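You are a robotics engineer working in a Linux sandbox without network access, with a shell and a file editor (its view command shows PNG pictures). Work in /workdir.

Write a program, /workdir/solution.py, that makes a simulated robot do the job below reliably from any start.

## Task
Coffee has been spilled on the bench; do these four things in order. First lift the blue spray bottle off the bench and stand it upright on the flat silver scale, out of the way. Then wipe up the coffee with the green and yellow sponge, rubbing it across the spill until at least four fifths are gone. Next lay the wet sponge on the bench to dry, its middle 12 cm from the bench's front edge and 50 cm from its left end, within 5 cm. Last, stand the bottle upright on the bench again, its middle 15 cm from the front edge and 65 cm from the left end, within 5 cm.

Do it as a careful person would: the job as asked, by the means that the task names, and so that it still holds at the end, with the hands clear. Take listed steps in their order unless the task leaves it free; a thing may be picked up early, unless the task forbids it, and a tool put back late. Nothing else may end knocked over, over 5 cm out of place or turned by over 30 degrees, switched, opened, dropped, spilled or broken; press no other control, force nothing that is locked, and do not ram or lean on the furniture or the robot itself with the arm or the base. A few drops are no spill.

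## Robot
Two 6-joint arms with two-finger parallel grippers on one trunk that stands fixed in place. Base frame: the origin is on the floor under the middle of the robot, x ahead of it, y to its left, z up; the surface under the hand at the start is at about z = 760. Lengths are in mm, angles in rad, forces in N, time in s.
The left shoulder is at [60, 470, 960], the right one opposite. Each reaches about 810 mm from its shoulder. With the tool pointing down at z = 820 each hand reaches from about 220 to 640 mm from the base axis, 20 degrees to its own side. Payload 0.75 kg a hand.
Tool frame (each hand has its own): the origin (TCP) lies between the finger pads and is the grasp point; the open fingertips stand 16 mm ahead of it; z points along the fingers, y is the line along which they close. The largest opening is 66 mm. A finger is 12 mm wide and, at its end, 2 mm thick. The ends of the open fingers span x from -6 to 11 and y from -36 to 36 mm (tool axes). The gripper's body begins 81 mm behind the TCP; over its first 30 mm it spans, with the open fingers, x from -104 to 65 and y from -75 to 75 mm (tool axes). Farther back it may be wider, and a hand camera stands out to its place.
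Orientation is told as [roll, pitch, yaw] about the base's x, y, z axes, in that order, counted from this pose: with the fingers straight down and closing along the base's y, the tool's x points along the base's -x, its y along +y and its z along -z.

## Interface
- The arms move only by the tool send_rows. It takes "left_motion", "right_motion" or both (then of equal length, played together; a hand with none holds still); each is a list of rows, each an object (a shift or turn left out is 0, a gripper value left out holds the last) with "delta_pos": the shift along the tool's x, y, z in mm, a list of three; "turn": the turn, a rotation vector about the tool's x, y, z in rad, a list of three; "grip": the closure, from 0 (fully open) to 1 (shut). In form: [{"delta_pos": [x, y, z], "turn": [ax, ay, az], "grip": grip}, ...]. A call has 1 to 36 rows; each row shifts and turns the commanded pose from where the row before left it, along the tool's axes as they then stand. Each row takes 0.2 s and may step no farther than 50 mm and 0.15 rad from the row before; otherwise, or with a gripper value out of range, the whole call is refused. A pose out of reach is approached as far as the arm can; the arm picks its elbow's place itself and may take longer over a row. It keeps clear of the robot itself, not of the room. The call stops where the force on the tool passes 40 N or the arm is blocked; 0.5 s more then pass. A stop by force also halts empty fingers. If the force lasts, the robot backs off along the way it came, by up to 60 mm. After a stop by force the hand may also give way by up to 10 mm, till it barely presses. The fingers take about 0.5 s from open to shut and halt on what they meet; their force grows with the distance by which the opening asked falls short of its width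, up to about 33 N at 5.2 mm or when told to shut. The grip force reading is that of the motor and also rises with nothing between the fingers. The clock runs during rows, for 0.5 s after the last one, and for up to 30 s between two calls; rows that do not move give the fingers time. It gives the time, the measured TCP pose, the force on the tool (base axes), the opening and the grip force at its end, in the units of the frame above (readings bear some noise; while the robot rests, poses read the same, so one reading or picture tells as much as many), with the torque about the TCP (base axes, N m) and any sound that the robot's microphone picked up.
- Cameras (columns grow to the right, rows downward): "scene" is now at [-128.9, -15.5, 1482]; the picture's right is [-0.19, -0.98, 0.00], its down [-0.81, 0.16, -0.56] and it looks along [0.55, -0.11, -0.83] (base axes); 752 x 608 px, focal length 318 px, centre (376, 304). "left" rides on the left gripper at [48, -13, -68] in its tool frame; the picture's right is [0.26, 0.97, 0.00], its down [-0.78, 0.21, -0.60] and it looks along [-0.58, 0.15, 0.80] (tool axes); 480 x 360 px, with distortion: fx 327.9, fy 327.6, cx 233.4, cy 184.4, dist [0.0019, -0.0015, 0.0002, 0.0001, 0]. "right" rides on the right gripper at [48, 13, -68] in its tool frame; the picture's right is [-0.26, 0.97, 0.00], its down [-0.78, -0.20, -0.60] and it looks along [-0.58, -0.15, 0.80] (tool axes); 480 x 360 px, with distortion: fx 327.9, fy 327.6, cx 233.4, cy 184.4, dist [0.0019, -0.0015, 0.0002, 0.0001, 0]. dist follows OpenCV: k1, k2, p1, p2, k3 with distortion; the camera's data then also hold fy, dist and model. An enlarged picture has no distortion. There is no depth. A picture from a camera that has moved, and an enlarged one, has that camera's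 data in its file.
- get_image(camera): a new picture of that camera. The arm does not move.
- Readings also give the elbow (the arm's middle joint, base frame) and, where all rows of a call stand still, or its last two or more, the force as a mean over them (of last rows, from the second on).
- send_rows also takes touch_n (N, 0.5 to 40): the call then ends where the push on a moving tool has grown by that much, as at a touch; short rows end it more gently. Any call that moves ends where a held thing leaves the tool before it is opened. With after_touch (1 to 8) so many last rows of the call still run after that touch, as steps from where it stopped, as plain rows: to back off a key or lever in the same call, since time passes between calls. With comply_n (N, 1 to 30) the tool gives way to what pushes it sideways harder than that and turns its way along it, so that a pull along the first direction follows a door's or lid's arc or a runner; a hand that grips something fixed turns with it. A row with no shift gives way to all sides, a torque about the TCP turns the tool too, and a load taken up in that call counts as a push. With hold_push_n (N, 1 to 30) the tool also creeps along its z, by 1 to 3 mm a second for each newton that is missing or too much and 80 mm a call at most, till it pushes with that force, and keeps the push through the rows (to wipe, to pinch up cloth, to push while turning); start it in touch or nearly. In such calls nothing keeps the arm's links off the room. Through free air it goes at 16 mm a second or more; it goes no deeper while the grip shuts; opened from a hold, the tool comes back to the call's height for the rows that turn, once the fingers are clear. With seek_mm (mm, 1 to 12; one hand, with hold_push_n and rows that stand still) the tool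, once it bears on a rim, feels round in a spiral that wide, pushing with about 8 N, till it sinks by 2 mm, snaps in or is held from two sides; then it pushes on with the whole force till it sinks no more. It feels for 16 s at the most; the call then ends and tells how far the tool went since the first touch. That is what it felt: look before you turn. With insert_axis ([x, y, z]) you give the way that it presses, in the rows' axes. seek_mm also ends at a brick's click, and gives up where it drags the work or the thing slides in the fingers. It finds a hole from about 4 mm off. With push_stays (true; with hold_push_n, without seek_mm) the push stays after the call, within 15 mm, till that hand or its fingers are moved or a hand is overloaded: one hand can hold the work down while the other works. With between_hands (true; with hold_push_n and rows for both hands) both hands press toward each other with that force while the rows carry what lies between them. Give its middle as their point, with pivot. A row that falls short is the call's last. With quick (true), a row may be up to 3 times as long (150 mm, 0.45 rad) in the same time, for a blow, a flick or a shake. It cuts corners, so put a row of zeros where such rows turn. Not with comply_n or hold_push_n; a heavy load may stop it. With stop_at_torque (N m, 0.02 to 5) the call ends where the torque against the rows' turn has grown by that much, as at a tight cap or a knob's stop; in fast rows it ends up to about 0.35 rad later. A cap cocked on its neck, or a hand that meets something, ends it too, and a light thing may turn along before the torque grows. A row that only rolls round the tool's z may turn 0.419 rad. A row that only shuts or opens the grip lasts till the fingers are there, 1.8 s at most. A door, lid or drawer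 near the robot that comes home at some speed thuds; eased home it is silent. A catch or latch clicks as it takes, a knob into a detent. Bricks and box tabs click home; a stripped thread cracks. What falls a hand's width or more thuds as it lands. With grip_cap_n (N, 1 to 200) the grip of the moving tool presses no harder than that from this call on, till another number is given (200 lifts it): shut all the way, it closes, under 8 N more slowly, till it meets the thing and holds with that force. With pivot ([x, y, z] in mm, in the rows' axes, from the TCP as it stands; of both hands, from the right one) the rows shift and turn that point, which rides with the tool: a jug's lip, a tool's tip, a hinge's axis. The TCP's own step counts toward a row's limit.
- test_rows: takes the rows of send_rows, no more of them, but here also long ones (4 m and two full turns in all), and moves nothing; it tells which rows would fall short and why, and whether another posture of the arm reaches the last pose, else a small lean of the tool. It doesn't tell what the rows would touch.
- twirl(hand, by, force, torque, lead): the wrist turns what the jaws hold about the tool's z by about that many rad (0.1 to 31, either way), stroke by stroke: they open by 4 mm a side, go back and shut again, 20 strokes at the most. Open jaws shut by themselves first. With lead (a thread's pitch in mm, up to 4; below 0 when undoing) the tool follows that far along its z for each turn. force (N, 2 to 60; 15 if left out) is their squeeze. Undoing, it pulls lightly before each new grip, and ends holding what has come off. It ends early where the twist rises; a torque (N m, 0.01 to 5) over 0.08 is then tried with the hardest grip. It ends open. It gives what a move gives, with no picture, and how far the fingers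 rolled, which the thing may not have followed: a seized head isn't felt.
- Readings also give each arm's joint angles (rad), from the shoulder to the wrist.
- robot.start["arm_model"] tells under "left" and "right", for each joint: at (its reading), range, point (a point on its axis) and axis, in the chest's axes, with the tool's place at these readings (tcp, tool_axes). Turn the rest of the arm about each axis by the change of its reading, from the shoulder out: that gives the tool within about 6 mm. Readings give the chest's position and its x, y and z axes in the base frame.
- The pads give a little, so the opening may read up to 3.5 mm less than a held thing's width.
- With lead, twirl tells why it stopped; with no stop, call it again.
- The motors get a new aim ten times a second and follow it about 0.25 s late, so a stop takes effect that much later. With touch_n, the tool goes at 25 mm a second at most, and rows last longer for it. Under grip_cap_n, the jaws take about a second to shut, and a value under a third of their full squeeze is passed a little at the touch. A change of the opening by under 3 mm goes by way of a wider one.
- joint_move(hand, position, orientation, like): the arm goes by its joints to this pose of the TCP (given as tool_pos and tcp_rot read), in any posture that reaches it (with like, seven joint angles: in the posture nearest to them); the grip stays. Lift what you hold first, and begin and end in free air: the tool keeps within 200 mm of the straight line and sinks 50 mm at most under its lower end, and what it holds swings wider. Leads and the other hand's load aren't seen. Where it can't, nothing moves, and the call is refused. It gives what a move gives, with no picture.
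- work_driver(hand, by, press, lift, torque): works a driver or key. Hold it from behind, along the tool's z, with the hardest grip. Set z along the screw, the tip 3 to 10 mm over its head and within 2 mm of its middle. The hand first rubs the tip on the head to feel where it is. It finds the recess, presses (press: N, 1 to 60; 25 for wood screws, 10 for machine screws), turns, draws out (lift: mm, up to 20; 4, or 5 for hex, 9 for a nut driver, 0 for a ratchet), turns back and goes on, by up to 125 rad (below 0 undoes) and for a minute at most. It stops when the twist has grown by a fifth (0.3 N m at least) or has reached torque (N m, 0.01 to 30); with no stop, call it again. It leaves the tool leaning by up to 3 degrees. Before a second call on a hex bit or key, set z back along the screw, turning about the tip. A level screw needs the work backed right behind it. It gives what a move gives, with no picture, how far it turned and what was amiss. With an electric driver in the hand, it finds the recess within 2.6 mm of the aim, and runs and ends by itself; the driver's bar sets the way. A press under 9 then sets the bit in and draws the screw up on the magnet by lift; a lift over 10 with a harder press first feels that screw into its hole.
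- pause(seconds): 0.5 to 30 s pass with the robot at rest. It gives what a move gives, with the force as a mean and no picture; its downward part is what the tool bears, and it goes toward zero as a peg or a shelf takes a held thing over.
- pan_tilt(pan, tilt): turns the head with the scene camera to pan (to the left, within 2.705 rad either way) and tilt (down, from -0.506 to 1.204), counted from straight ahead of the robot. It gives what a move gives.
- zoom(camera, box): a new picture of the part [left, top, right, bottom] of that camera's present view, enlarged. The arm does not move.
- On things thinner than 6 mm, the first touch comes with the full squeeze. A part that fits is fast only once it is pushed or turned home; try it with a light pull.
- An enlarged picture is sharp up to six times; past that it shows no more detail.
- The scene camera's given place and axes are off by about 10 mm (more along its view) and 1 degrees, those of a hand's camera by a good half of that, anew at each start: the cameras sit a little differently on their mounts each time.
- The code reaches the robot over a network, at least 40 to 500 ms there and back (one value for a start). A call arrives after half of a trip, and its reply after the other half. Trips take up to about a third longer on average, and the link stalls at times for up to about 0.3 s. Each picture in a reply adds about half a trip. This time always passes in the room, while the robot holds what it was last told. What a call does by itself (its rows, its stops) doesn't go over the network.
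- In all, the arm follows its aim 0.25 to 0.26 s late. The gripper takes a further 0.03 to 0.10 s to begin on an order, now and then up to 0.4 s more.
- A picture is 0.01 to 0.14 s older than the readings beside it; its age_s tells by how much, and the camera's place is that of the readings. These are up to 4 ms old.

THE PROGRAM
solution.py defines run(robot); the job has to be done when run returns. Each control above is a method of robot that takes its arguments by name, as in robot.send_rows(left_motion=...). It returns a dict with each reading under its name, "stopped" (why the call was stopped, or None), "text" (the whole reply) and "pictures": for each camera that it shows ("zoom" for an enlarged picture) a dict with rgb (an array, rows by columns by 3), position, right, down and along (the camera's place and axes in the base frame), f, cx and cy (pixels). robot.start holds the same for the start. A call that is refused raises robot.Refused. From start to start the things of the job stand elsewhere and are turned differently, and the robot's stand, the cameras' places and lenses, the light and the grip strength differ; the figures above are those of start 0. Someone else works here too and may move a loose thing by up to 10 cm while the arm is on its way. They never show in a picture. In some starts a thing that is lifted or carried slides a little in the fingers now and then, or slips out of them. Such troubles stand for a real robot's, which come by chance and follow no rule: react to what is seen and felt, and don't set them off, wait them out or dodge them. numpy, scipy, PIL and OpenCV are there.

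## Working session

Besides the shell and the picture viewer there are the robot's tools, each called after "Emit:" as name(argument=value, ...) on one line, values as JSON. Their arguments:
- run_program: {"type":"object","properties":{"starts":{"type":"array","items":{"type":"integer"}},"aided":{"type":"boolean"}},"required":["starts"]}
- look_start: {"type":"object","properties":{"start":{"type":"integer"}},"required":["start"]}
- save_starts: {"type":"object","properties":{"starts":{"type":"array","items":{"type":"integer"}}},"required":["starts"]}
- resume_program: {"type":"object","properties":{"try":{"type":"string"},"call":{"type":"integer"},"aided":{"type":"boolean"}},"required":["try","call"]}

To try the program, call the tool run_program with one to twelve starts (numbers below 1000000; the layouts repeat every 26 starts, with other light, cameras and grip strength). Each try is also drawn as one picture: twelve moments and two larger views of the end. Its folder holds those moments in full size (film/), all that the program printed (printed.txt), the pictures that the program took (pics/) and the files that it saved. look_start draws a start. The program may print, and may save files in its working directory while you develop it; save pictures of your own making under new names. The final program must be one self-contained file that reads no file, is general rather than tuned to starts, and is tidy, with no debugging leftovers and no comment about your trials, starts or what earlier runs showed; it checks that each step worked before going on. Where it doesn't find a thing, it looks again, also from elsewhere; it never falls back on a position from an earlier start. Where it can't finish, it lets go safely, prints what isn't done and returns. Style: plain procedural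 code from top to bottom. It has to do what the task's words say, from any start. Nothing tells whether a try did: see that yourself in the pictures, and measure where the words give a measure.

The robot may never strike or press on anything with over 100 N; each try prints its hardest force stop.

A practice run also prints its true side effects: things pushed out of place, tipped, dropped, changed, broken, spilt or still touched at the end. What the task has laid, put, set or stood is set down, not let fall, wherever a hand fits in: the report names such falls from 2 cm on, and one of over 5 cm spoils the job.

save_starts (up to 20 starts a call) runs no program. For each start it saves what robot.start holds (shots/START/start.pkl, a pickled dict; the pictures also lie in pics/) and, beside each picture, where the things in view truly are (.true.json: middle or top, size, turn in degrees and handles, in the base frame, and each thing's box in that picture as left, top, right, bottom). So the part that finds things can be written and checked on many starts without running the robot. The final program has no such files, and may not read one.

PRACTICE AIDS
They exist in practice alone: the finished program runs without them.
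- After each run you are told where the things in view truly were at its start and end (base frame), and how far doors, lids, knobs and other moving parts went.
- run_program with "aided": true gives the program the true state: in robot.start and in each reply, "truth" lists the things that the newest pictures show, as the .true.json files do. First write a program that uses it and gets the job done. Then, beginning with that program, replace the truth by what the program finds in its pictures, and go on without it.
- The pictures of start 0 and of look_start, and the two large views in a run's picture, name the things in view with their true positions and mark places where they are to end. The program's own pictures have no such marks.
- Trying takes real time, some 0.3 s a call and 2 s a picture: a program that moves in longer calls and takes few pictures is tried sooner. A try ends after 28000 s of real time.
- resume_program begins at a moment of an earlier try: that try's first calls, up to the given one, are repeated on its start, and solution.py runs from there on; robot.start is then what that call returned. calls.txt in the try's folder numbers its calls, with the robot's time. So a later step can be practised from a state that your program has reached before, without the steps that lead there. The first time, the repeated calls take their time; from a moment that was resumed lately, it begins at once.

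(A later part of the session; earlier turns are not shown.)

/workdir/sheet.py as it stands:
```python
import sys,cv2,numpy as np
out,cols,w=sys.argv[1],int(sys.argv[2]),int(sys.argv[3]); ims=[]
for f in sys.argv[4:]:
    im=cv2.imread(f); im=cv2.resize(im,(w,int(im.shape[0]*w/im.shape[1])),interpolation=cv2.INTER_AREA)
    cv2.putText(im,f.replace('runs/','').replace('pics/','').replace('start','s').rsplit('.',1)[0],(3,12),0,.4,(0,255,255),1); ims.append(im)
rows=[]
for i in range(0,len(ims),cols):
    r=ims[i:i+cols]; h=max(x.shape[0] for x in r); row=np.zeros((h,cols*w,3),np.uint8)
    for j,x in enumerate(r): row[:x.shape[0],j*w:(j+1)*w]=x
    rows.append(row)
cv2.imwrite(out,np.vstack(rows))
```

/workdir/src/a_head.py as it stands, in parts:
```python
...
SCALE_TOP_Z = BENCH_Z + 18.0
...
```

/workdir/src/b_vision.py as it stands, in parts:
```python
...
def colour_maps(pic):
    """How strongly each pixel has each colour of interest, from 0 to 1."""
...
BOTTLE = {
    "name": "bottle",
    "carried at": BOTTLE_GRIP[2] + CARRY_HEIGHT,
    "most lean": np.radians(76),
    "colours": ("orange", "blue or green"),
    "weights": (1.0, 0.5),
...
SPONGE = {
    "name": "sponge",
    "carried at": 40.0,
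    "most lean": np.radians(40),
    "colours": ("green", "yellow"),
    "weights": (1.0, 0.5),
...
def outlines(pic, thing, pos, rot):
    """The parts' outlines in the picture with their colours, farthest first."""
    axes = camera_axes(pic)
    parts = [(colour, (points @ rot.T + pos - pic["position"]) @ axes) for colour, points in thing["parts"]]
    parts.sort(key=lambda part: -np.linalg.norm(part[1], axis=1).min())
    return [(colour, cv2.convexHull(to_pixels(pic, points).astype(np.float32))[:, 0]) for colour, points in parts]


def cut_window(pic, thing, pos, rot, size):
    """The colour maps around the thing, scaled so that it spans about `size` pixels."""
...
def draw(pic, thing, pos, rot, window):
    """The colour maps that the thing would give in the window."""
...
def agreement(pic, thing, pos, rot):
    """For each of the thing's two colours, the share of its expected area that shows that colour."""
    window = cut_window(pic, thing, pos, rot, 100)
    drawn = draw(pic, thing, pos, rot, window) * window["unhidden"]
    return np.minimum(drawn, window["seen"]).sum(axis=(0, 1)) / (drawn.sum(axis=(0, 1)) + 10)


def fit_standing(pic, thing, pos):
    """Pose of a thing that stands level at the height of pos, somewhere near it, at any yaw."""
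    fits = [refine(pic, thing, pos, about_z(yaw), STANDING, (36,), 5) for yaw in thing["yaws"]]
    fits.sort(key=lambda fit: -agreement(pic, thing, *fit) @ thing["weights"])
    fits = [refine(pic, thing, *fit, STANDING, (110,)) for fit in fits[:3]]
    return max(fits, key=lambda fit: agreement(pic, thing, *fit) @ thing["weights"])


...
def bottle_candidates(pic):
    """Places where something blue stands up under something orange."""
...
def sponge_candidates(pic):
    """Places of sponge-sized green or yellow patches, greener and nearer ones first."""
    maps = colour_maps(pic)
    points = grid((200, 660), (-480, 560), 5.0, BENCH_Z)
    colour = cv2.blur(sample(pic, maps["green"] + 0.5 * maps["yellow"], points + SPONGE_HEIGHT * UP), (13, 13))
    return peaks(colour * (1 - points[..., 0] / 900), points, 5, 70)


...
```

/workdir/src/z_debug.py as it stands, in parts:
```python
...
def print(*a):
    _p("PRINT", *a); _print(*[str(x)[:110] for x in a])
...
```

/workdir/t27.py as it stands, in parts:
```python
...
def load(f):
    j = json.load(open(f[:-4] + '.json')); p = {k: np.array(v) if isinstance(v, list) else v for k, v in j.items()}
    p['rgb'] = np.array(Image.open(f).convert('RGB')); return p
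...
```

```bash
cd /workdir && cat src/e_task.py src/z_debug.py build.sh ed.py lg.sh
```

```text
# ---------------------------------------------------------------- planning a grip

def awkwardness(hand, pos, rot, thing, lifting):
    """The arm's strain, plus the bottle's weight far out on the arm, or a sponge arm's nearness to the scale."""
    if thing is BOTTLE:
        excess = (np.linalg.norm((pos - SHOULDER[hand])[:2]) - (610 if lifting else 645)) / 30
    else:
        wrist = SHOULDER[hand] + wrist_from_shoulder(hand, pos, rot)
        arm = np.r_[np.linspace(pos, wrist, 3), np.linspace(wrist, SHOULDER[hand], 12)]
        excess = (170 - np.linalg.norm((arm - known["scale"][0])[:, :2], axis=1).min()) / 40
    return strain(hand, pos, rot) + max(excess, 0) ** 2


def plan_grip(thing, pos, rot, destinations, finals=np.radians(np.arange(-180, 180, 15))):
    """The easiest way to grip the thing across its y axis and carry it to the destinations.

    Gives its cost, the hand, the tool's turn from the thing (0 or pi), its lean and its heading at the destinations.
    """
    best = (np.inf,)
    height = BENCH_Z + thing["carried at"]
    for hand, flip, lean in itertools.product(SHOULDER, (0.0, np.pi), np.linspace(0, thing["most lean"], 9)):
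        heading = heading_of(rot[:, 0]) + flip
        start = np.r_[pos[:2], height], attitude(heading, lean)
        first = awkwardness(hand, *start, thing, True)
        grip_cost = 0.6 * lean / thing["most lean"] + 0.3 * known["failed"].count((hand, flip, lean))
        if abs(wrap(heading - outward(hand, pos))) > np.radians(110) or first + grip_cost > best[0]:
            continue
        for final in finals[abs(wrap(finals - outward(hand, destinations[0]))) < np.pi / 2]:
            ends = [(np.r_[place[:2], height], attitude(final, lean)) for place in destinations]
            worst = max(awkwardness(hand, *pose, thing, False) for pose in way(start, ends[0], 12) + ends)
            turning = 0.07 * abs(wrap(final - heading)) + 0.03 * abs(wrap(final - outward(hand, destinations[0])))
            best = min(best, (max(first, worst) + grip_cost + turning, hand, flip, lean, final))
    return best


def plan_carry(thing, pos, rot, destinations, stopover):
    """The plan for the grip and where it leads.

    That is the first destination, or the stopover if the way is much easier in two legs with a grip for each.
    """
    plan, place = plan_grip(thing, pos, rot, destinations), destinations[0]
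    cost = plan[0] - 0.5
    for yaw in np.radians(np.arange(0, 180, 30)):
        first = plan_grip(thing, pos, rot, [stopover], np.array([yaw, yaw - np.pi]))
        both = max(first[0], plan_grip(thing, stopover, about_z(yaw), destinations)[0]) if first[0] < cost else np.inf
        if both < cost:
            cost, plan, place = both, first, stopover
    if cost == np.inf:
        raise RuntimeError(f"neither arm reaches the {thing['name']}")
    known["grip"] = plan[1:4]
    return plan[1:], place


def grip_pose(pos, rot, grip, flip, lean):
    """The point at which the thing is held, and the tool's rotation then."""
    return pos + tilt_of(rot).T @ rot @ grip, rot @ attitude(flip, lean)


def put_back(robot, hand):
    """Sets down what the fingers still hold, where it was last on the bench or the scale."""
    if "rest" in known and 8 < readings[hand + "_opening"] < 63:
        pos, rot = tool_pose(hand)
        move(robot, hand, np.r_[known["rest"][:2], pos[2]], rot, 10.0)
        lower_till_borne(robot, hand, 120)


def leave_sponge(robot, hand):
    """Opens a hand that is down at the sponge and lifts it off. If the sponge comes along, it is set down again."""
    if tool_pose(hand)[0][2] > BENCH_Z + 70:
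        return
    set_grip(robot, hand, 0.0)
    low, tool = tool_pose(hand)
    lying = low + tool @ FINGERTIPS - 14 * UP, about_z(heading_of(tool[:, 1]) - np.pi / 2)
    for _ in range(5):
        move(robot, hand, low + 42 * UP, tool, 6.0)
        if not sponge_clings(robot, hand, *lying):
            return
        move(robot, hand, low, tool, 6.0)
    raise RuntimeError("the sponge clings to the fingers")


def let_go(robot):
    """Sets down whatever a hand holds, opens it and parks it."""
    for hand in SHOULDER:
        if np.linalg.norm(tool_pose(hand)[0] - PARK[hand]) > 30:
            for action in (put_back, leave_sponge, release, park):
                try:
                    action(robot, hand)
                except (RuntimeError, robot.Refused) as trouble:
                    print(f"While letting go: {trouble}")
    known.pop("rest", None)
    known.pop("sponge grip", None)


# ---------------------------------------------------------------- the bottle

def short_of_bottle(hand, pos, rot, flip, lean):
    """The tool's pose for a last look at the bottle; a little to the camera's side, to see past its head."""
    tcp, tool = grip_pose(pos, rot, BOTTLE_GRIP, flip, lean)
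    return tcp + tool @ (70, 20 if hand == "right" else -20, -55 - 30 * np.sin(lean)), tool


def bottle_viewpoint(hand, pos, rot, flip, lean):
    """A tool pose, short of the bottle and over its top, from which the hand camera sees all of it aslant."""
    headings = outward(hand, pos) + np.radians(np.arange(-60, 61, 10))
    views = [(pos + about_z(heading) @ (-150, 0, 262), attitude(heading, np.radians(18))) for heading in headings]
    aslant = abs(wrap(headings - heading_of(rot[:, 0]) - flip)) - 0.5 - 0.2 * (len(known["failed"]) % 3)
    near = short_of_bottle(hand, pos, rot, flip, lean)
    costs = np.array([max(strain(hand, *pose) for pose in way(near, view, 10)) for view in views]) + 0.2 * abs(aslant)
    return views[np.argmin(costs)]


def take_bottle(robot, hand, seen, flip, lean):
    """Grips the flat sides of the bottle's head; gives the bottle's pose as the scene camera then has it."""
    travel(robot, hand, *bottle_viewpoint(hand, *seen, flip, lean))
    pos, rot = measure(robot, hand, BOTTLE, *seen, FROM_AFAR)
    near, tool = short_of_bottle(hand, pos, rot, flip, lean)
    if near[2] < pos[2] + 245:
        move(robot, hand, np.r_[near[:2], pos[2] + 262], tool, 25.0)
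    move(robot, hand, near, tool, 20.0)
    pos, rot = measure(robot, hand, BOTTLE, pos, rot, FROM_NEAR)
    tcp, tool = grip_pose(pos, rot, BOTTLE_GRIP, flip, lean)
    move(robot, hand, tcp + tool @ (40, 0, -50 - 25 * np.sin(lean)), tool, 15.0)
    move(robot, hand, tcp, tool, 12.0, within=4.0)
    if not 19 < set_grip(robot, hand, 1.0, grip_cap_n=200) < 29:
        raise RuntimeError("the fingers missed the bottle's head")
    known["rest"] = tool_pose(hand)[0]
    guess = np.r_[(pos - known["biases"][-1])[:2], seen[0][2]], tilt_of(rot).T @ rot
    seen = sight(robot, hand, BOTTLE, *guess, GRIPPED) or (seen[0], guess[1])
    known["biases"].append(pos - seen[0])
    return seen


def bottle_in_hand(robot, hand, held, standing):
    """The pose of the bottle that stood at `standing` when the tool, at the pose `held`, took it."""
    if readings[hand + "_opening"] < 15:
        raise RuntimeError("the bottle slipped out of the fingers")
    pos, rot = tool_pose(hand)
    turn = about_z(Rotation.from_matrix(rot @ held[1].T).as_rotvec()[2])
    expected = standing[0] + pos - held[0], turn @ standing[1]
    return sight(robot, hand, BOTTLE, *expected, HANGING) or expected


def carry_bottle(robot, seen, place):
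    """Takes the bottle and stands it on the place (both as the scene camera has them), or for a start beside the scale."""
    middle, rot = known["scale"]
    beside = np.r_[middle[:2], BENCH_Z] + rot @ (33, np.copysign(SCALE_HALF[1] + 63, seen[0][1] + place[1] - 2 * middle[1]), 0)
    (hand, flip, lean, final), place = plan_carry(BOTTLE, *seen, [place], beside)
    standing = take_bottle(robot, hand, seen, flip, lean)
    held = tool_pose(hand)
    rise = BENCH_Z + CARRY_HEIGHT - standing[0][2]
    move(robot, hand, held[0] + 12 * UP, held[1], 10.0)
    move(robot, hand, held[0] + rise * UP, held[1], 10.0, within=5.0)
    if bottle_in_hand(robot, hand, held, standing)[0][2] < BENCH_Z + CARRY_HEIGHT - 16:
        raise RuntimeError("the bottle slid in the fingers")

    tool = about_z(wrap(final - heading_of(standing[1][:, 0]) - flip)) @ held[1]
    move(robot, hand, held[0] + np.r_[(place - standing[0])[:2], rise], tool, 20.0)
    if on_scale(place) and scale_has_moved(robot):
        raise RuntimeError("the scale has been moved")
    known["rest"] = tool_pose(hand)[0]
    pos, rot = bottle_in_hand(robot, hand, held, standing)
    if rot[2, 2] < np.cos(0.16):
        tcp, tool = tool_pose(hand)
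        move(robot, hand, tcp + max(place[2] + 20 - pos[2], 0) * UP, tilt_of(rot).T @ tool, 10.0)
        pos, rot = bottle_in_hand(robot, hand, held, standing)
    tcp, tool = tool_pose(hand)
    move(robot, hand, tcp + place + 8 * UP - pos, tool, 8.0)
    lower_till_borne(robot, hand, 70)
    del known["rest"]
    release(robot, hand)
    park(robot, hand)


# ---------------------------------------------------------------- the sponge

# The sponge is as wide as the open fingers, so they roll in: one goes down beside it and keeps pushing it
# while the other passes its far edge. Each stage is roll, shift across and height over the pose of the grip.
ROLL_IN = ((0.3, 7.5, 43), (0.3, 7.5, 22), (0.29, -5.0, 22), (0.0, -21.0, 9))


def roll_in_pose(tips, tool, side, stage):
    """The tool's pose at or between the stages of rolling in, with the finger on that side (1 or -1) first."""
    roll, shift, height = (np.interp(stage, range(len(ROLL_IN)), column) for column in np.transpose(ROLL_IN))
    across = side * tool[:, 1]
    rot = Rotation.from_rotvec(roll * np.cross(UP, across)).as_matrix() @ tool
    return tips + shift * across + height * UP - rot @ FINGERTIPS, rot


def straddle_sponge(robot, hand, pos, rot, flip, lean):
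    """Brings the open fingers down on both sides of the sponge; gives its pose then."""
    tips, tool = grip_pose(pos, rot, SPONGE_GRIP, flip, lean)
    nearer = np.sign(tool[:, 1] @ (SHOULDER[hand] - tips))
    side = min((nearer, -nearer), key=lambda side: max(strain(hand, *roll_in_pose(tips, tool, side, 1)), 0.3))
    move(robot, hand, *roll_in_pose(tips + 4 * UP, tool, side, 0), 12.0)
    pos, rot = measure(robot, hand, SPONGE, pos, rot, FROM_NEAR)
    tips, tool = grip_pose(pos, rot, SPONGE_GRIP, flip, lean)
    for stage in (0, 1):
        move(robot, hand, *roll_in_pose(tips, tool, side, stage), 5.0, within=2.5)
    follow(robot, hand, [tool_pose(hand)] + [roll_in_pose(tips, tool, side, stage) for stage in np.linspace(1, 3, 25)[1:]])
    pos, rot = measure(robot, hand, SPONGE, pos + ROLL_IN[-1][1] * side * tool[:, 1], rot, NUDGED)
    tips, tool = grip_pose(pos, rot, SPONGE_GRIP, flip, lean)
    if abs((tips - tool_pose(hand)[0]) @ tool[:, 1]) > 3.5:
        raise RuntimeError("the fingers are not round the sponge")
    move(robot, hand, tips - tool @ FINGERTIPS, tool, 4.0, within=3.0)
    return pos, rot


def tip_sponge(robot, hand, pos, rot, flip, lean):
    """Lays a sponge that stands on its edge flat, by a push from its green side."""
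    tips, tool = grip_pose(pos, rot, 50 * UP, flip, lean)
    tcp = tips - tool @ FINGERTIPS
    move(robot, hand, tcp + 35 * UP, tool, 12.0)
    move(robot, hand, tcp, tool, 8.0, within=4.0)
    move(robot, hand, tcp + 60 * about_z(heading_of(rot[:, 1]))[:, 0], tool, 5.0)
    park(robot, hand)


def take_sponge(robot, shape, seen, plan):
    """Grips the sponge across its width and lifts it.

    Notes the hand, the TCP's offset from the lying sponge as the scene camera has it, and the rotation to work with.
    """
    hand, flip, lean, final = plan
    grips = [grip_pose(seen[0] + known["biases"][-1], seen[1], SPONGE_GRIP, flip, share * lean) for share in (1, 0.5, 0)]
    views = [(tips + tool @ (25, 0, -130), tool) for tips, tool in grips]
    travel(robot, hand, *min(views, key=lambda view: max(strain(hand, *view), 0.3)))
    pos, rot = measure(robot, hand, shape, *seen, FROM_AFAR)
    if shape is SPONGE_ON_EDGE:
        tip_sponge(robot, hand, pos, rot, flip, lean)
        raise RuntimeError("the sponge stood on its edge")
    bias = pos - seen[0]
    known["biases"].append(bias)
    if np.linalg.norm(known["biases"][:-1] - bias, axis=1).min() > 22:
        raise RuntimeError("the sponge is not where it was seen")

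    pos, rot = straddle_sponge(robot, hand, pos, rot, flip, lean)
    set_grip(robot, hand, 1.0, grip_cap_n=7)
    held, tool = tool_pose(hand)
    known["rest"] = held
    known["sponge grip"] = hand, held - np.r_[(pos - bias)[:2], BENCH_Z], about_z(wrap(final - heading_of(rot[:, 0]) - flip)) @ tool
    move(robot, hand, held + SPONGE_LIFT * UP, tool, 12.0)
    check_sponge(hand)


def check_sponge(hand):
    if not 34 < readings[hand + "_opening"] < 63:
        raise RuntimeError("the sponge is not properly in the fingers")


def move_sponge(robot, place, height, step):
    """Moves the held sponge to this height over a place on the bench."""
    hand, offset, tool = known["sponge grip"]
    move(robot, hand, place + offset + height * UP, tool, step)
    known["rest"] = tool_pose(hand)[0]
    check_sponge(hand)


def put_sponge(robot, place):
    """Lays the held sponge on the place, allowing for how it is seen to sit in the fingers, and parks the hand."""
    move_sponge(robot, place, SPONGE_LIFT, 25.0)
    hand, offset, tool = known["sponge grip"]
    expected = tool_pose(hand)[0] - offset - 4 * UP, about_z(heading_of(tool[:, 1]) - np.pi / 2)
    seen = sight(robot, hand, SPONGE, *expected, PINCHED) or expected
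    move_sponge(robot, place - np.r_[(seen[0] - expected[0])[:2], 0], -1, 6.0)
    del known["sponge grip"], known["rest"]
    leave_sponge(robot, hand)
    release(robot, hand)
    park(robot, hand)


def fetch_sponge(robot, destinations):
    """Takes the sponge with a grip that serves at the destinations, if need be after laying it down on the way."""
    for _ in range(3):
        shape, seen = find_sponge(robot)
        plan, place = plan_carry(SPONGE, *seen, destinations, bench_place(*SPONGE_STOPOVER))
        take_sponge(robot, shape, seen, plan)
        if place is destinations[0]:
            return
        put_sponge(robot, place)
    raise RuntimeError("no good grip on the sponge was found")


def strokes_over(patch):
    """Places for the sponge's middle that rub it to and fro across the whole patch."""
    low, high = np.percentile(patch, (1, 99), axis=0)
    along = (high - low)[0] / 2 + 8
    aside = max((high - low)[1] / 2 - SPONGE_HALF[1], 4)
    corners = [(1, 1), (-1, 1), (1, 0), (-1, -1), (1, -1), (-1, 0), (0, 0)]
    return [(low + high) / 2 + (x * along, y * aside, 0) for x, y in corners]


# ---------------------------------------------------------------- the four steps
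# Each looks first. It gives True if its work is seen to be done, and else does it and gives False.

def bottle_to_scale(robot):
    known["scale"] = middle, rot = find_scale(robot)
    pan = middle + PAN_BEHIND_MIDDLE * rot[:, 0]
    seen = find_bottle(robot)
    if np.linalg.norm(seen[0] - pan) < 30:
        return True
    carry_bottle(robot, seen, pan)
    return False


def wipe_spill(robot):
    if "spill" not in known:
        known["spill"], known["wipes"] = find_spill(robot), 0
    spill, aside = known["spill"], bench_place(*SPONGE_PLACE)
    coffee = coffee_left(robot, spill)
    if known["wipes"] and len(coffee) < 0.06 * len(spill):
        return True
    strokes = strokes_over(coffee if known["wipes"] else spill)
    if "sponge grip" not in known:
        fetch_sponge(robot, [strokes[0], strokes[3], strokes[4], aside])
    press = min(3 + 2.5 * known["wipes"], 9)
    move_sponge(robot, strokes[0], SPONGE_LIFT, 25.0)
    move_sponge(robot, strokes[0], -press, 6.0)
    for place in strokes[1:]:
        move_sponge(robot, place, -press, 14.0)
    known["wipes"] += 1
    move_sponge(robot, strokes[-1], SPONGE_LIFT, 10.0)
    move_sponge(robot, aside + (0, 20, 0), SPONGE_LIFT, 25.0)
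    return False


def lay_sponge(robot):
    place = bench_place(*SPONGE_PLACE)
    if "sponge grip" not in known:
        shape, (pos, _) = find_sponge(robot)
        if shape is SPONGE and np.linalg.norm(pos - place) < 25:
            return True
        fetch_sponge(robot, [place])
    put_sponge(robot, place)
    return False


def bottle_to_bench(robot):
    place = bench_place(*BOTTLE_PLACE)
    seen = find_bottle(robot)
    if np.linalg.norm(seen[0] - place) < 25:
        return True
    carry_bottle(robot, seen, place)
    return False


def survey(robot):
    for hand in SHOULDER:
        park(robot, hand)
    known["bench"] = find_bench(robot)
    return True


STEPS = (
    ("find the bench", survey),
    ("stand the bottle on the scale", bottle_to_scale),
    ("wipe up the coffee", wipe_spill),
    ("lay the sponge in its place", lay_sponge),
    ("stand the bottle in its place", bottle_to_bench),
    ("see that the sponge is still in its place", lay_sponge),
)


def complete(robot, step):
    """Repeats a step till it is seen to be done; after any trouble the hands let go and it starts afresh."""
    known.update(grip=None, failed=[])
    for _ in range(10):
        try:
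            if step(robot):
                return True
        except (RuntimeError, robot.Refused) as trouble:
            print(f"Starting afresh, as {trouble}")
            known["failed"].append(known["grip"])
            let_go(robot)
    return False


def run(robot):
    readings.update(robot.start)
    known.clear()
    known.update(arms=robot.start["arm_model"], biases=[np.zeros(3)])
    for number, (_, step) in enumerate(STEPS):
        if not complete(robot, step):
            let_go(robot)
            print("Not done: " + "; ".join(name for name, _ in STEPS[number:]))
            return
    print("All four steps are done.")


# ======== debug tail
import pickle as _pk, time as _time, traceback as _tb
np.set_printoptions(precision=1, suppress=True, linewidth=200)
_log = open("log.txt", "w"); _fits = []; _truth = {}; _calls = [0]
def _p(*a):
    _print(f"[{readings.get('clock', 0):6.1f} c{_calls[0]}]", *a, file=_log, flush=True)
_print = print
def print(*a):
    _p("PRINT", *a); _print(*[str(x)[:110] for x in a])
def _fmt(v):
    if isinstance(v, np.ndarray) and v.shape == (3, 3): return f"<yaw {np.degrees(heading_of(v[:, 0])):.1f} z {np.degrees(v[:2, 2])}>"
    if isinstance(v, np.ndarray) and v.ndim == 2: return f"<{len(v)} mean {v.mean(axis=0) if len(v) else 0}>"
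    if isinstance(v, (tuple, list)): return "(" + ", ".join(_fmt(x) for x in v) + ")"
    if isinstance(v, float): return f"{v:.2f}"
    if isinstance(v, dict): return "{..}"
    return str(v)
def _wrap(name, extra=None):
    if name not in globals(): return
    f = globals()[name]
    def g(*a, **k):
        try: r = f(*a, **k)
        except Exception as e:
            _p(name, "RAISED", repr(e), _keep(a, k, None) if name in ("measure", "find_bottle", "find_sponge") and _last[0] else ""); raise
        x = extra(a, k, r) if extra else ""
        if x is not None: _p(name, "" if r is None else "-> " + _fmt(r), x)
        return r
    globals()[name] = g
def _meas(a, k, r):
    if r is None: return ""
    pos, rot = tool_pose(a[1])
    return f"d {r[0] - a[3]} in tool {(r[0] + (206 if a[2] is BOTTLE else 32) * UP - pos) @ rot}"
_agreement = agreement; _last = [None]; _lastargs = [None]
def agreement(pic, thing, pos, rot):
    r = _agreement(pic, thing, pos, rot); _last[0] = (pic, thing, pos, rot, r); return r
_refine = refine
def refine(pic, thing, pos, rot, spread, *a):
    _lastargs[0] = (pos, rot, spread); return _refine(pic, thing, pos, rot, spread, *a)
def _keep(a, k, r):
    pic, thing, pos, rot, q = _last[0]
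    im = np.ascontiguousarray(pic["rgb"][:, :, ::-1])
    if "unhidden" in pic: im[..., 2] = np.maximum(im[..., 2], 70 * (1 - pic["unhidden"]))
    for c, o in outlines(pic, thing, pos, rot): cv2.polylines(im, [np.round(o * 16).astype(np.int32)], True, (255, 0, 255), 1, cv2.LINE_AA, 4)
    n = len(_fits); cv2.imwrite(f"fit_{n:02d}.jpg", im); _fits.append(0)
    t = _truth.get("glass cleaner bottle" if thing is BOTTLE else "bench sponge"); e = ""
    _pk.dump(dict(pic={x: y for x, y in pic.items() if x != "colours"}, thing=thing["name"], args=_lastargs[0], fit=(pos, rot), truth=t, readings={x: y for x, y in readings.items() if x not in ("pictures", "truth", "text")}), open(f"fit_{n:02d}.pkl", "wb"))
    if r is not None and isinstance(r[0], dict): r = r[1]
    if t and r is not None: e = f"err {r[0] + (r[1] @ (8.5, 0, 112.5) if thing is BOTTLE and 'unhidden' not in pic else 8.5 * r[1][:, 0] + 112.5 * UP if thing is BOTTLE else 16 * UP) - t['centre']}" + (f" tilt {t['tilt']}" if t.get("tilt") else "")
    return f"fit{n} q {np.round(q * 100)} {e}"
for _n in ("find_bench", "find_scale", "plan_carry", "find_spill", "coffee_left", "lower_till_borne", "let_go"): _wrap(_n)
def _moved(a, k, r):
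    pos, rot = tool_pose(a[1]); return f"{a[1][0]} at {pos} err {pos - a[2]} rot {np.degrees(Rotation.from_matrix(rot @ a[3].T).magnitude()):.1f} w {np.linalg.norm(wrist_from_shoulder(a[1], pos, rot)):.0f} F {np.round(readings[a[1] + '_wrist_force'])} op {readings[a[1] + '_opening']}"
_wrap("sponge_clings", lambda a, k, r: _keep(a, k, None) + " truth " + str(_truth.get("bench sponge", {}).get("centre")))
_wrap("send", lambda a, k, r: None)
_wrap("set_grip", lambda a, k, r: f"{tool_pose(a[1])[0]} {readings[a[1] + '_finger_force']}"); _wrap("move", _moved); _wrap("measure", lambda a, k, r: _meas(a, k, r) + " " + _keep(a, k, r)); _wrap("find_bottle", _keep); _wrap("find_sponge", _keep)
_wrap("scale_outline"); _wrap("sight", lambda a, k, r: ("" if r is None else f"d {r[0] - a[3]} ") + _keep(a, k, r))
_follow = follow; _jlog = []
def follow(robot, hand, poses):
    j0, l0 = present_joints(hand), known.get(hand + " lead", 0 * JOINT_LAG); path = [j0]
    for pose in poses: path.append(joints_for(hand, pose, path[-1]))
    _follow(robot, hand, poses)
    _jlog.append(dict(lag=JOINT_LAG, hand=hand, path=np.array(path), lead=l0, end=present_joints(hand), pose=poses[-1], got=tool_pose(hand), opening=readings[hand + "_opening"], force=readings[hand + "_wrist_force"], call=_calls[0], J=forward(hand, path[-1])[2]))
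    _pk.dump(_jlog, open("joints.pkl", "wb"))
class _Spy:
    def __init__(s, r): s.r = r
    def __getattr__(s, n):
        v = getattr(s.r, n)
        if n in ("start", "Refused"): return v
        def g(**k):
            _calls[0] += 1
            r = v(**k)
            for t in r.get("truth") or []: _truth[t["name"]] = t
            return r
        return g
_run = run
def run(robot):
    try: _run(_Spy(robot))
    except Exception: _p(_tb.format_exc()); _print("CRASH")
#!/bin/sh
cd /workdir; cat src/a_head.py src/b_vision.py src/c_motion.py src/d_look.py src/e_task.py > solution.py
[ "$1" = final ] || cat src/z_debug.py >> solution.py
python3 -c "import ast;ast.parse(open('solution.py').read())"
def sub(p,a,b):
    p='/workdir/src/'+p; s=open(p).read(); assert s.count(a)==1,(p,a,s.count(a)); open(p,'w').write(s.replace(a,b))
def cut(p,a,b,new):
    p='/workdir/src/'+p; s=open(p).read(); i=s.index(a); j=s.index(b,i) if b else len(s); open(p,'w').write(s[:i]+new+s[j:])
#!/bin/sh
sed 's/RuntimeError//; s/ \+/ /g; s/\[ /[/g; s/\. / /g; s/\.\]/]/g; s/ \]/]/g; s/stopped in row/row/; s/the force on the tool passed its limit/FORCE/; s/ z \[0 0\]//; s/-0\b\([^.]\)/0\1/g; s/; the commanded pose.*//; s/(the readings are.*//' /workdir/runs/$1/log.txt | grep -v "find_bench" | cut -c1-175
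```

```bash
cd /workdir && ./lg.sh 031_start47 | tail -50; ls runs/031_start47/pics | tail -30; cat t27.py
```

```text
[99.5 c55] set_grip -> 66.00 [366.3 -193.5 985.1] 0.0
[101.4 c56] move r at [364.9 -257.1 1020.9] err [-0.8 -0.5 -2.6] rot 0.9 w 337 F [0 1 -10] op 66.0
[102.5 c57] move r at [365.4 -257.7 1049.6] err [0.5 -0.6 -0.4] rot 0.2 w 350 F [0 2 -9] op 66.0
[109.2 c58] move r at [309.4 -500.8 1068.5] err [-0.6 -0.8 -1.5] rot 0.6 w 399 F [-10 1 -9] op 66.0
[109.2 c59] scale_outline -> ([381.1 -182 778], 0.00, 0.71) 
[109.2 c59] find_scale -> ([381.1 -182 778], <yaw 0.0>) 
[109.2 c61] find_bottle -> ([405.6 -179.3 778], <yaw -89.4>) fit11 q [84 85] err [29.6 8.2 0.5]
[109.2 c63] find_spill -> <3707 mean [333.6 21.6 760]> 
[109.2 c64] coffee_left -> <3707 mean [333.6 21.6 760]> 
[126.0 c80] find_sponge RAISED ('the sponge was not found') fit12 q [94 0] 
[126.0 c80] PRINT Starting afresh, as the sponge was not found
[126.0 c80] let_go 
[126.0 c81] coffee_left -> <3477 mean [335.1 21.3 760]> 
[144.7 c97] find_sponge RAISED ('the sponge was not found') fit13 q [93 0] 
[144.7 c97] PRINT Starting afresh, as the sponge was not found
[144.7 c97] let_go 
[144.7 c98] coffee_left -> <3461 mean [335.2 21.4 760]> 
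[164.2 c115] find_sponge RAISED ('the sponge was not found') fit14 q [94 0] 
[164.2 c115] PRINT Starting afresh, as the sponge was not found
[164.2 c115] let_go 
[164.2 c116] coffee_left -> <3469 mean [335.2 21.3 760]> 
[184.3 c133] find_sponge RAISED ('the sponge was not found') fit15 q [94 0] 
[184.3 c133] PRINT Starting afresh, as the sponge was not found
[184.3 c133] let_go 
[184.3 c134] coffee_left -> <3473 mean [335.2 21.3 760]> 
[204.3 c151] find_sponge RAISED ('the sponge was not found') fit16 q [93 0] 
[204.3 c151] PRINT Starting afresh, as the sponge was not found
[204.3 c151] let_go 
[204.3 c152] coffee_left -> <3466 mean [335.2 21.3 760]> 
[223.4 c169] find_sponge RAISED ('the sponge was not found') fit17 q [93 0] 
[223.4 c169] PRINT Starting afresh, as the sponge was not found
[223.4 c169] let_go 
[223.4 c170] coffee_left -> <3484 mean [335.1 21.3 760]> 
[241.8 c187] find_sponge RAISED ('the sponge was not found') fit18 q [94 0] 
[241.8 c187] PRINT Starting afresh, as the sponge was not found
[241.8 c187] let_go 
[241.8 c188] coffee_left -> <3475 mean [335.1 21.3 760]> 
[260.9 c205] find_sponge RAISED ('the sponge was not found') fit19 q [93 0] 
[260.9 c205] PRINT Starting afresh, as the sponge was not found
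[260.9 c205] let_go 
[260.9 c206] coffee_left -> <3459 mean [335.2 21.4 760]> 
[279.0 c223] find_sponge RAISED ('the sponge was not found') fit20 q [94 0] 
[279.0 c223] PRINT Starting afresh, as the sponge was not found
[279.0 c223] let_go 
[279.0 c224] coffee_left -> <3472 mean [335.2 21.4 760]> 
[296.9 c240] find_sponge RAISED ('the sponge was not found') fit21 q [94 0] 
[296.9 c240] PRINT Starting afresh, as the sponge was not found
[296.9 c240] let_go 
[296.9 c240] let_go 
[296.9 c240] PRINT Not done: wipe up the coffee; lay the sponge in its place; stand the bottle in its place; see that the sponge is still in its place
239_zoom.json
239_zoom.png
240_zoom.json
240_zoom.png
242_scene.json
242_scene.png
243_zoom.json
243_zoom.png
244_zoom.json
244_zoom.png
245_zoom.json
245_zoom.png
247_scene.json
247_scene.png
248_zoom.json
248_zoom.png
249_zoom.json
249_zoom.png
250_zoom.json
250_zoom.png
251_zoom.json
251_zoom.png
253_scene.json
253_scene.png
254_zoom.json
254_zoom.png
255_zoom.json
255_zoom.png
256_zoom.json
256_zoom.png
import json, glob, pickle, sys
from PIL import Image
exec(open('solution.py').read())
np.set_printoptions(precision=1, suppress=True, linewidth=200)
def load(f):
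    j = json.load(open(f[:-4] + '.json')); p = {k: np.array(v) if isinstance(v, list) else v for k, v in j.items()}
    p['rgb'] = np.array(Image.open(f).convert('RGB')); return p
if __name__ == '__main__':
    for run in ('019_start1', '016_start0', '017_start19'):
        scenes = sorted(glob.glob(f'runs/{run}/pics/*_scene.png'))
        pic = load(scenes[-3]); cands = sponge_candidates(pic)
        print(run, [c[:2].tolist() for c in cands])
        n = int(scenes[-3].split('/')[-1][:3])
        close = load(f'runs/{run}/pics/{n + 1:03d}_zoom.png')
        for c in cands[:2]:
            for shape in (SPONGE, SPONGE_ON_EDGE):
                px = project(close, c)
                if (px < 0).any() or (px > close['rgb'].shape[1::-1]).any(): src = pic
                else: src = close
                pose = fit_standing(src, shape, c)
                print('   ', c[:2], src is close, shape is SPONGE, pose[0], round(np.degrees(heading_of(pose[1][:, 0]))), np.round(100 * agreement(src, shape, *pose)))
    ranks = []
    for f in sorted(glob.glob('runs/*/fit_*.pkl')):
        pass
    for n in range(26):
        st = pickle.load(open(f'shots/{n}/start.pkl', 'rb')); pic = st['pictures']['scene']
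        tr = json.load(open(glob.glob(f'shots/{n}/pics/*scene.true.json')[0]))
        tr = tr if isinstance(tr, list) else tr.get('things', tr)
        sp = [t for t in tr if t['name'] == 'bench sponge']
        if not sp: ranks.append('-'); continue
        d = [np.linalg.norm(c[:2] - sp[0]['centre'][:2]) for c in sponge_candidates(pic)]
        ranks.append(int(np.argmin(d)) if min(d) < 45 else 'x')
    print(ranks)
```

```bash
cd /workdir && python3 sheet.py /tmp/a.png 3 520 runs/031_start47/pics/076_scene.png runs/031_start47/pics/077_zoom.png runs/031_start47/pics/078_zoom.png runs/031_start48/pics/045_scene.png runs/031_start48/pics/046_zoom.png runs/031_start48/pics/047_zoom.png
```

```text
(no output)
```

View /tmp/a.png

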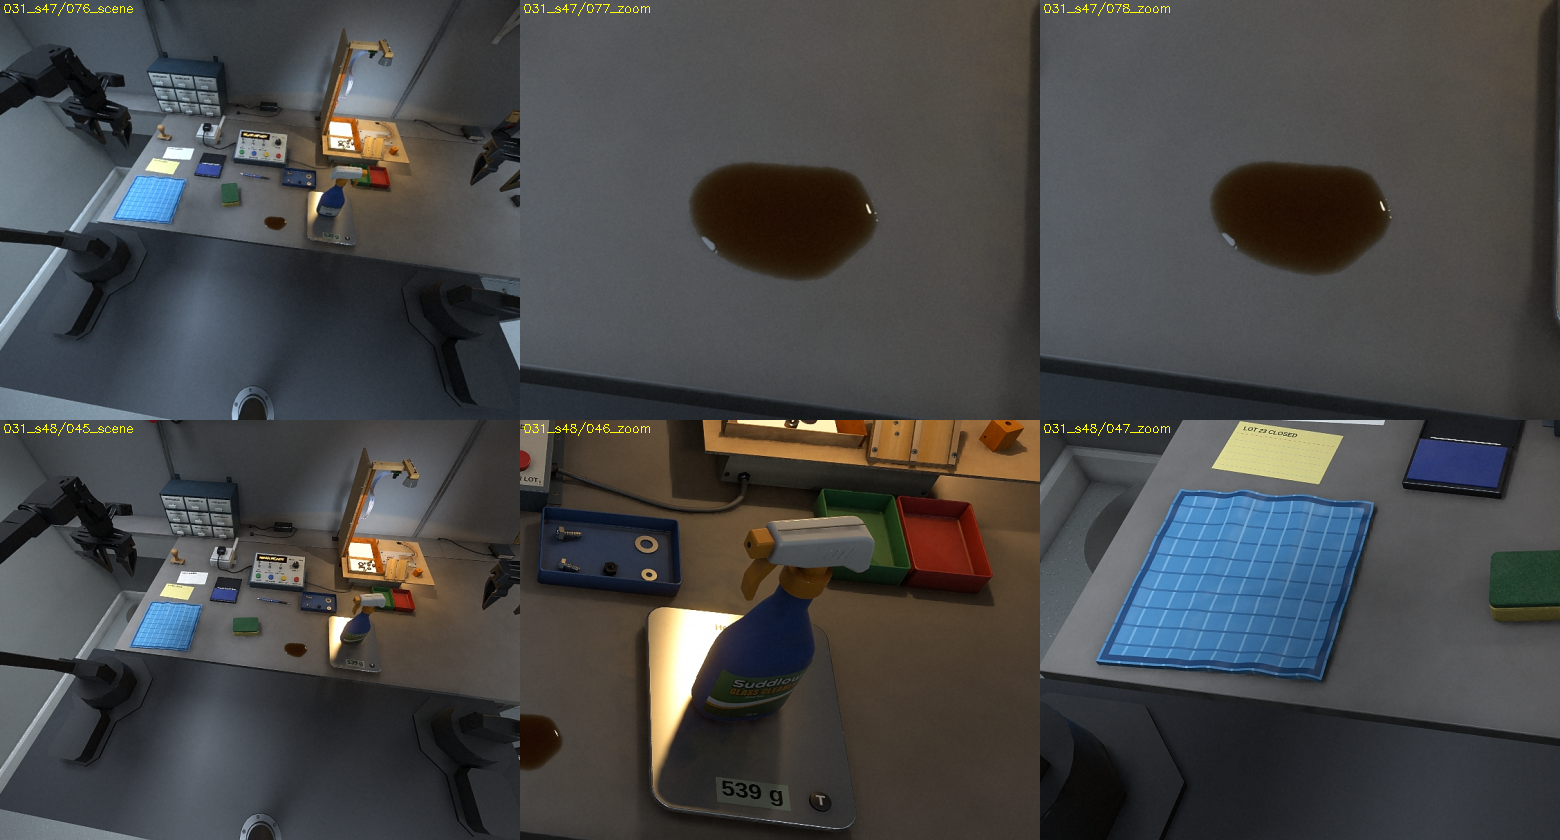

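```bash
cd /workdir && cat > t34.py <<'E'
from t27 import *
def show(pic, thing, pose, name):
    m = colour_maps(pic)
    im = np.ascontiguousarray(pic['rgb'][:, :, ::-1])
    for c, o in outlines(pic, thing, *pose): cv2.polylines(im, [np.round(o*16).astype(np.int32)], True, (255,0,255), 1, cv2.LINE_AA, 4)
    mp = np.uint8(255*np.dstack([m[thing['colours'][1]], m[thing['colours'][0]], 0*m['log']]))
    cv2.imwrite(name, np.hstack([im, mp]))
if __name__ == '__main__':
    sc = load('runs/031_start47/pics/079_scene.png'); c = sponge_candidates(sc); print([x[:2] for x in c])
    z = load('runs/031_start47/pics/080_zoom.png')
    pose = fit_standing(z, SPONGE, c[0]); print(pose[0], agreement(z, SPONGE, *pose)*100); show(z, SPONGE, pose, '/tmp/b1.png')
    sc = load('runs/031_start48/pics/045_scene.png'); c = bottle_candidates(sc); print([x[:2] for x in c])
    z = load('runs/031_start48/pics/046_zoom.png')
    pose = fit_standing(z, BOTTLE, c[0]); print(pose[0], agreement(z, BOTTLE, *pose)*100)
    pose = fit_standing(z, BOTTLE, np.r_[pose[0][0]-15, pose[0][1], SCALE_TOP_Z]); print(pose[0], agreement(z, BOTTLE, *pose)*100); show(z, BOTTLE, pose, '/tmp/b2.png')
    cv2.imwrite('/tmp/b.png', np.vstack([cv2.imread('/tmp/b1.png'), cv2.imread('/tmp/b2.png')]))
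E
python3 t34.py
```

```text
[array([420., 220.]), array([ 580., -325.]), array([490., 230.])]
[431.  221.2 760. ] [99.8 36.8]
[array([ 380., -245.]), array([235., 305.]), array([295., 305.]), array([220., 365.])]
[ 395.8 -246.3  760. ] [92. 56.]
[ 379.5 -238.3  778. ] [87.5 53.5]
```

View /tmp/b.png

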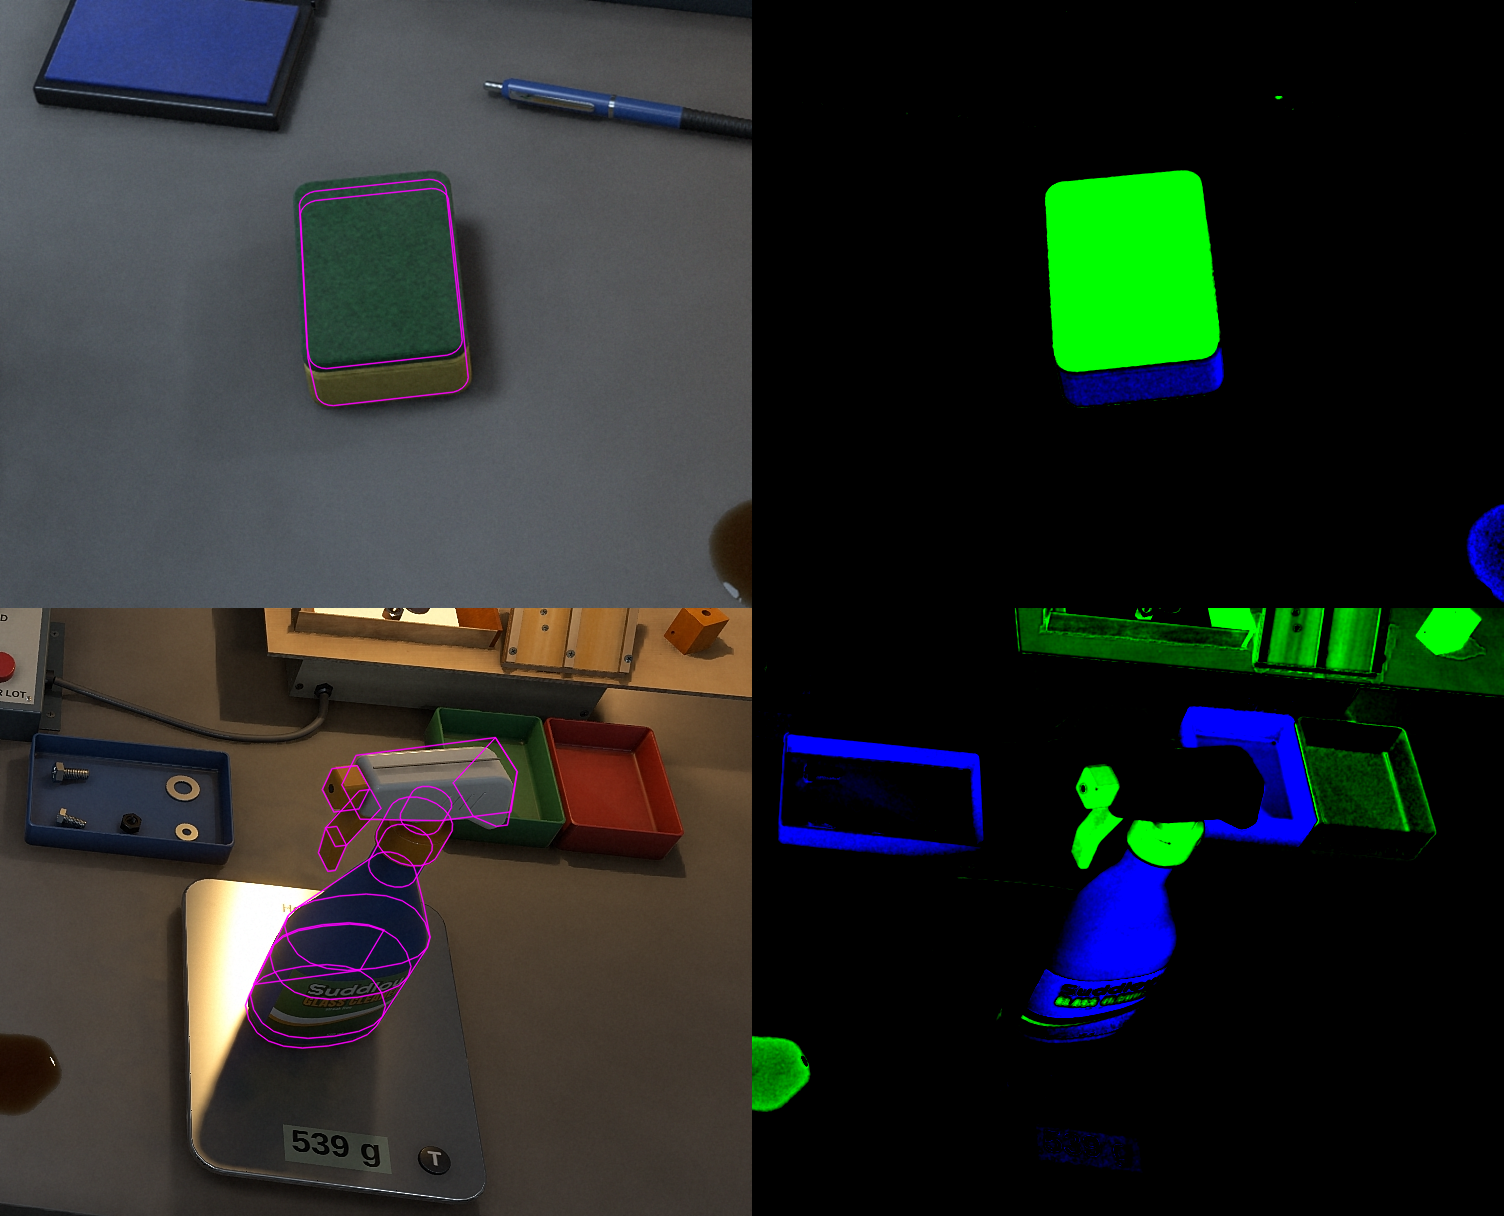

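```bash
cd /workdir && ls runs | wc -l; ls runs/031_start46/pics | head -20; ls runs/031_start46; cat runs/031_start46/pics/005_zoom.json; ls shots | wc -l; nproc
```

```text
78
000_left.json
000_left.png
000_right.json
000_right.png
000_scene.json
000_scene.png
009_scene.json
009_scene.png
010_scene.json
010_scene.png
011_scene.json
011_scene.png
012_zoom.json
012_zoom.png
015_right.json
015_right.png
019_right.json
019_right.png
024_zoom.json
024_zoom.png
calls.txt
film
film.png
fit_00.jpg
fit_00.pkl
fit_01.jpg
fit_01.pkl
fit_02.jpg
fit_02.pkl
fit_03.jpg
fit_03.pkl
fit_04.jpg
fit_04.pkl
fit_05.jpg
fit_05.pkl
fit_06.jpg
fit_06.pkl
fit_07.jpg
fit_07.pkl
fit_08.jpg
fit_08.pkl
fit_09.jpg
fit_09.pkl
fit_10.jpg
fit_10.pkl
fit_11.jpg
fit_11.pkl
fit_12.jpg
fit_12.pkl
fit_13.jpg
fit_13.pkl
fit_14.jpg
fit_14.pkl
fit_15.jpg
fit_15.pkl
fit_16.jpg
fit_16.pkl
fit_17.jpg
fit_17.pkl
fit_18.jpg
fit_18.pkl
fit_19.jpg
fit_19.pkl
fit_20.jpg
fit_20.pkl
fit_21.jpg
fit_21.pkl
joints.pkl
log.txt
pics
printed.txt
solution.py
26
2cat: runs/031_start46/pics/005_zoom.json: No such file or directory
```

Emit:
save_starts(starts=[100,101,102,103,104,105,106,107,108,109,110,111,112,113,114,115,116,117,118,119])

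```text
shots/100: start.pkl, pics/000_scene.true.json, pics/000_right.true.json, pics/000_left.true.json
shots/101: start.pkl, pics/000_scene.true.json, pics/000_right.true.json, pics/000_left.true.json
shots/102: start.pkl, pics/000_scene.true.json, pics/000_right.true.json, pics/000_left.true.json
shots/103: start.pkl, pics/000_scene.true.json, pics/000_right.true.json, pics/000_left.true.json
shots/104: start.pkl, pics/000_scene.true.json, pics/000_right.true.json, pics/000_left.true.json
shots/105: start.pkl, pics/000_scene.true.json, pics/000_right.true.json, pics/000_left.true.json
shots/106: start.pkl, pics/000_scene.true.json, pics/000_right.true.json, pics/000_left.true.json
shots/107: start.pkl, pics/000_scene.true.json, pics/000_right.true.json, pics/000_left.true.json
shots/108: start.pkl, pics/000_scene.true.json, pics/000_right.true.json, pics/000_left.true.json
shots/109: start.pkl, pics/000_scene.true.json, pics/000_right.true.json, pics/000_left.true.json
shots/110: start.pkl, pics/000_scene.true.json, pics/000_right.true.json, pics/000_left.true.json
shots/111: start.pkl, pics/000_scene.true.json, pics/000_right.true.json, pics/000_left.true.json
shots/112: start.pkl, pics/000_scene.true.json, pics/000_right.true.json, pics/000_left.true.json
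shots/113: start.pkl, pics/000_scene.true.json, pics/000_right.true.json, pics/000_left.true.json
shots/114: start.pkl, pics/000_scene.true.json, pics/000_right.true.json, pics/000_left.true.json
shots/115: start.pkl, pics/000_scene.true.json, pics/000_right.true.json, pics/000_left.true.json
shots/116: start.pkl, pics/000_scene.true.json, pics/000_right.true.json, pics/000_left.true.json
shots/117: start.pkl, pics/000_scene.true.json, pics/000_right.true.json, pics/000_left.true.json
shots/118: start.pkl, pics/000_scene.true.json, pics/000_right.true.json, pics/000_left.true.json
shots/119: start.pkl, pics/000_scene.true.json, pics/000_right.true.json, pics/000_left.true.json
```

```bash
cd /workdir && cat > t35.py <<'E'
from t27 import *
import os
rows = []
for f in sorted(glob.glob('runs/*/fit_*.pkl')):
    d = pickle.load(open(f, 'rb'))
    pic = d['pic']
    if not isinstance(d.get('thing'), str): continue
    thing = BOTTLE if d['thing'] == 'bottle' else SPONGE
    kind = 'hand' if pic['rgb'].shape[1] == 480 else ('sight' if 'unhidden' in pic else 'find')
    q = agreement(pic, thing, *d['fit'])
    w = cut_window(pic, thing, *d['fit'], 100)
    drawn = draw(pic, thing, *d['fit'], w) * w['unhidden']
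    q2 = np.minimum(drawn, np.minimum(w['seen'] * 2.5, 1)).sum(axis=(0, 1)) / (drawn.sum(axis=(0, 1)) + 10)
    rows.append((f[5:], d['thing'], kind, q, q2))
pickle.dump(rows, open('/tmp/q.pkl', 'wb'))
for name in ('bottle', 'sponge'):
    for kind in ('find', 'sight', 'hand'):
        r = [x for x in rows if x[1] == name and x[2] == kind and x[0] > '012']
        if not r: continue
        q = np.array([x[3] for x in r]) * 100; q2 = np.array([x[4] for x in r]) * 100
        print(name, kind, len(r), 'pct 0,2,10,50', np.percentile(q, (0, 2, 10, 50), axis=0).T, np.percentile(q2, (0, 2, 10, 50), axis=0).T, sep='\n')
        for i in np.argsort(q @ (1, 0.5))[:8]: print('   ', r[i][0], q[i], q2[i])
E
OMP_NUM_THREADS=1 python3 t35.py
```

```text
Traceback (most recent call last):
  File "/workdir/t35.py", line 21, in <module>
    print(name, kind, len(r), 'pct 0,2,10,50', np.percentile(q, (0, 2, 10, 50), axis=0).T, np.percentile(q2, (0, 2, 10, 50), axis=0).T, sep='\n')
    ~~~~~^^^^^^^^^^^^^^^^^^^^^^^^^^^^^^^^^^^^^^^^^^^^^^^^^^^^^^^^^^^^^^^^^^^^^^^^^^^^^^^^^^^^^^^^^^^^^^^^^^^^^^^^^^^^^^^^^^^^^^^^^^^^^^^^^^^^^^^^
TypeError: print() got an unexpected keyword argument 'sep'
```

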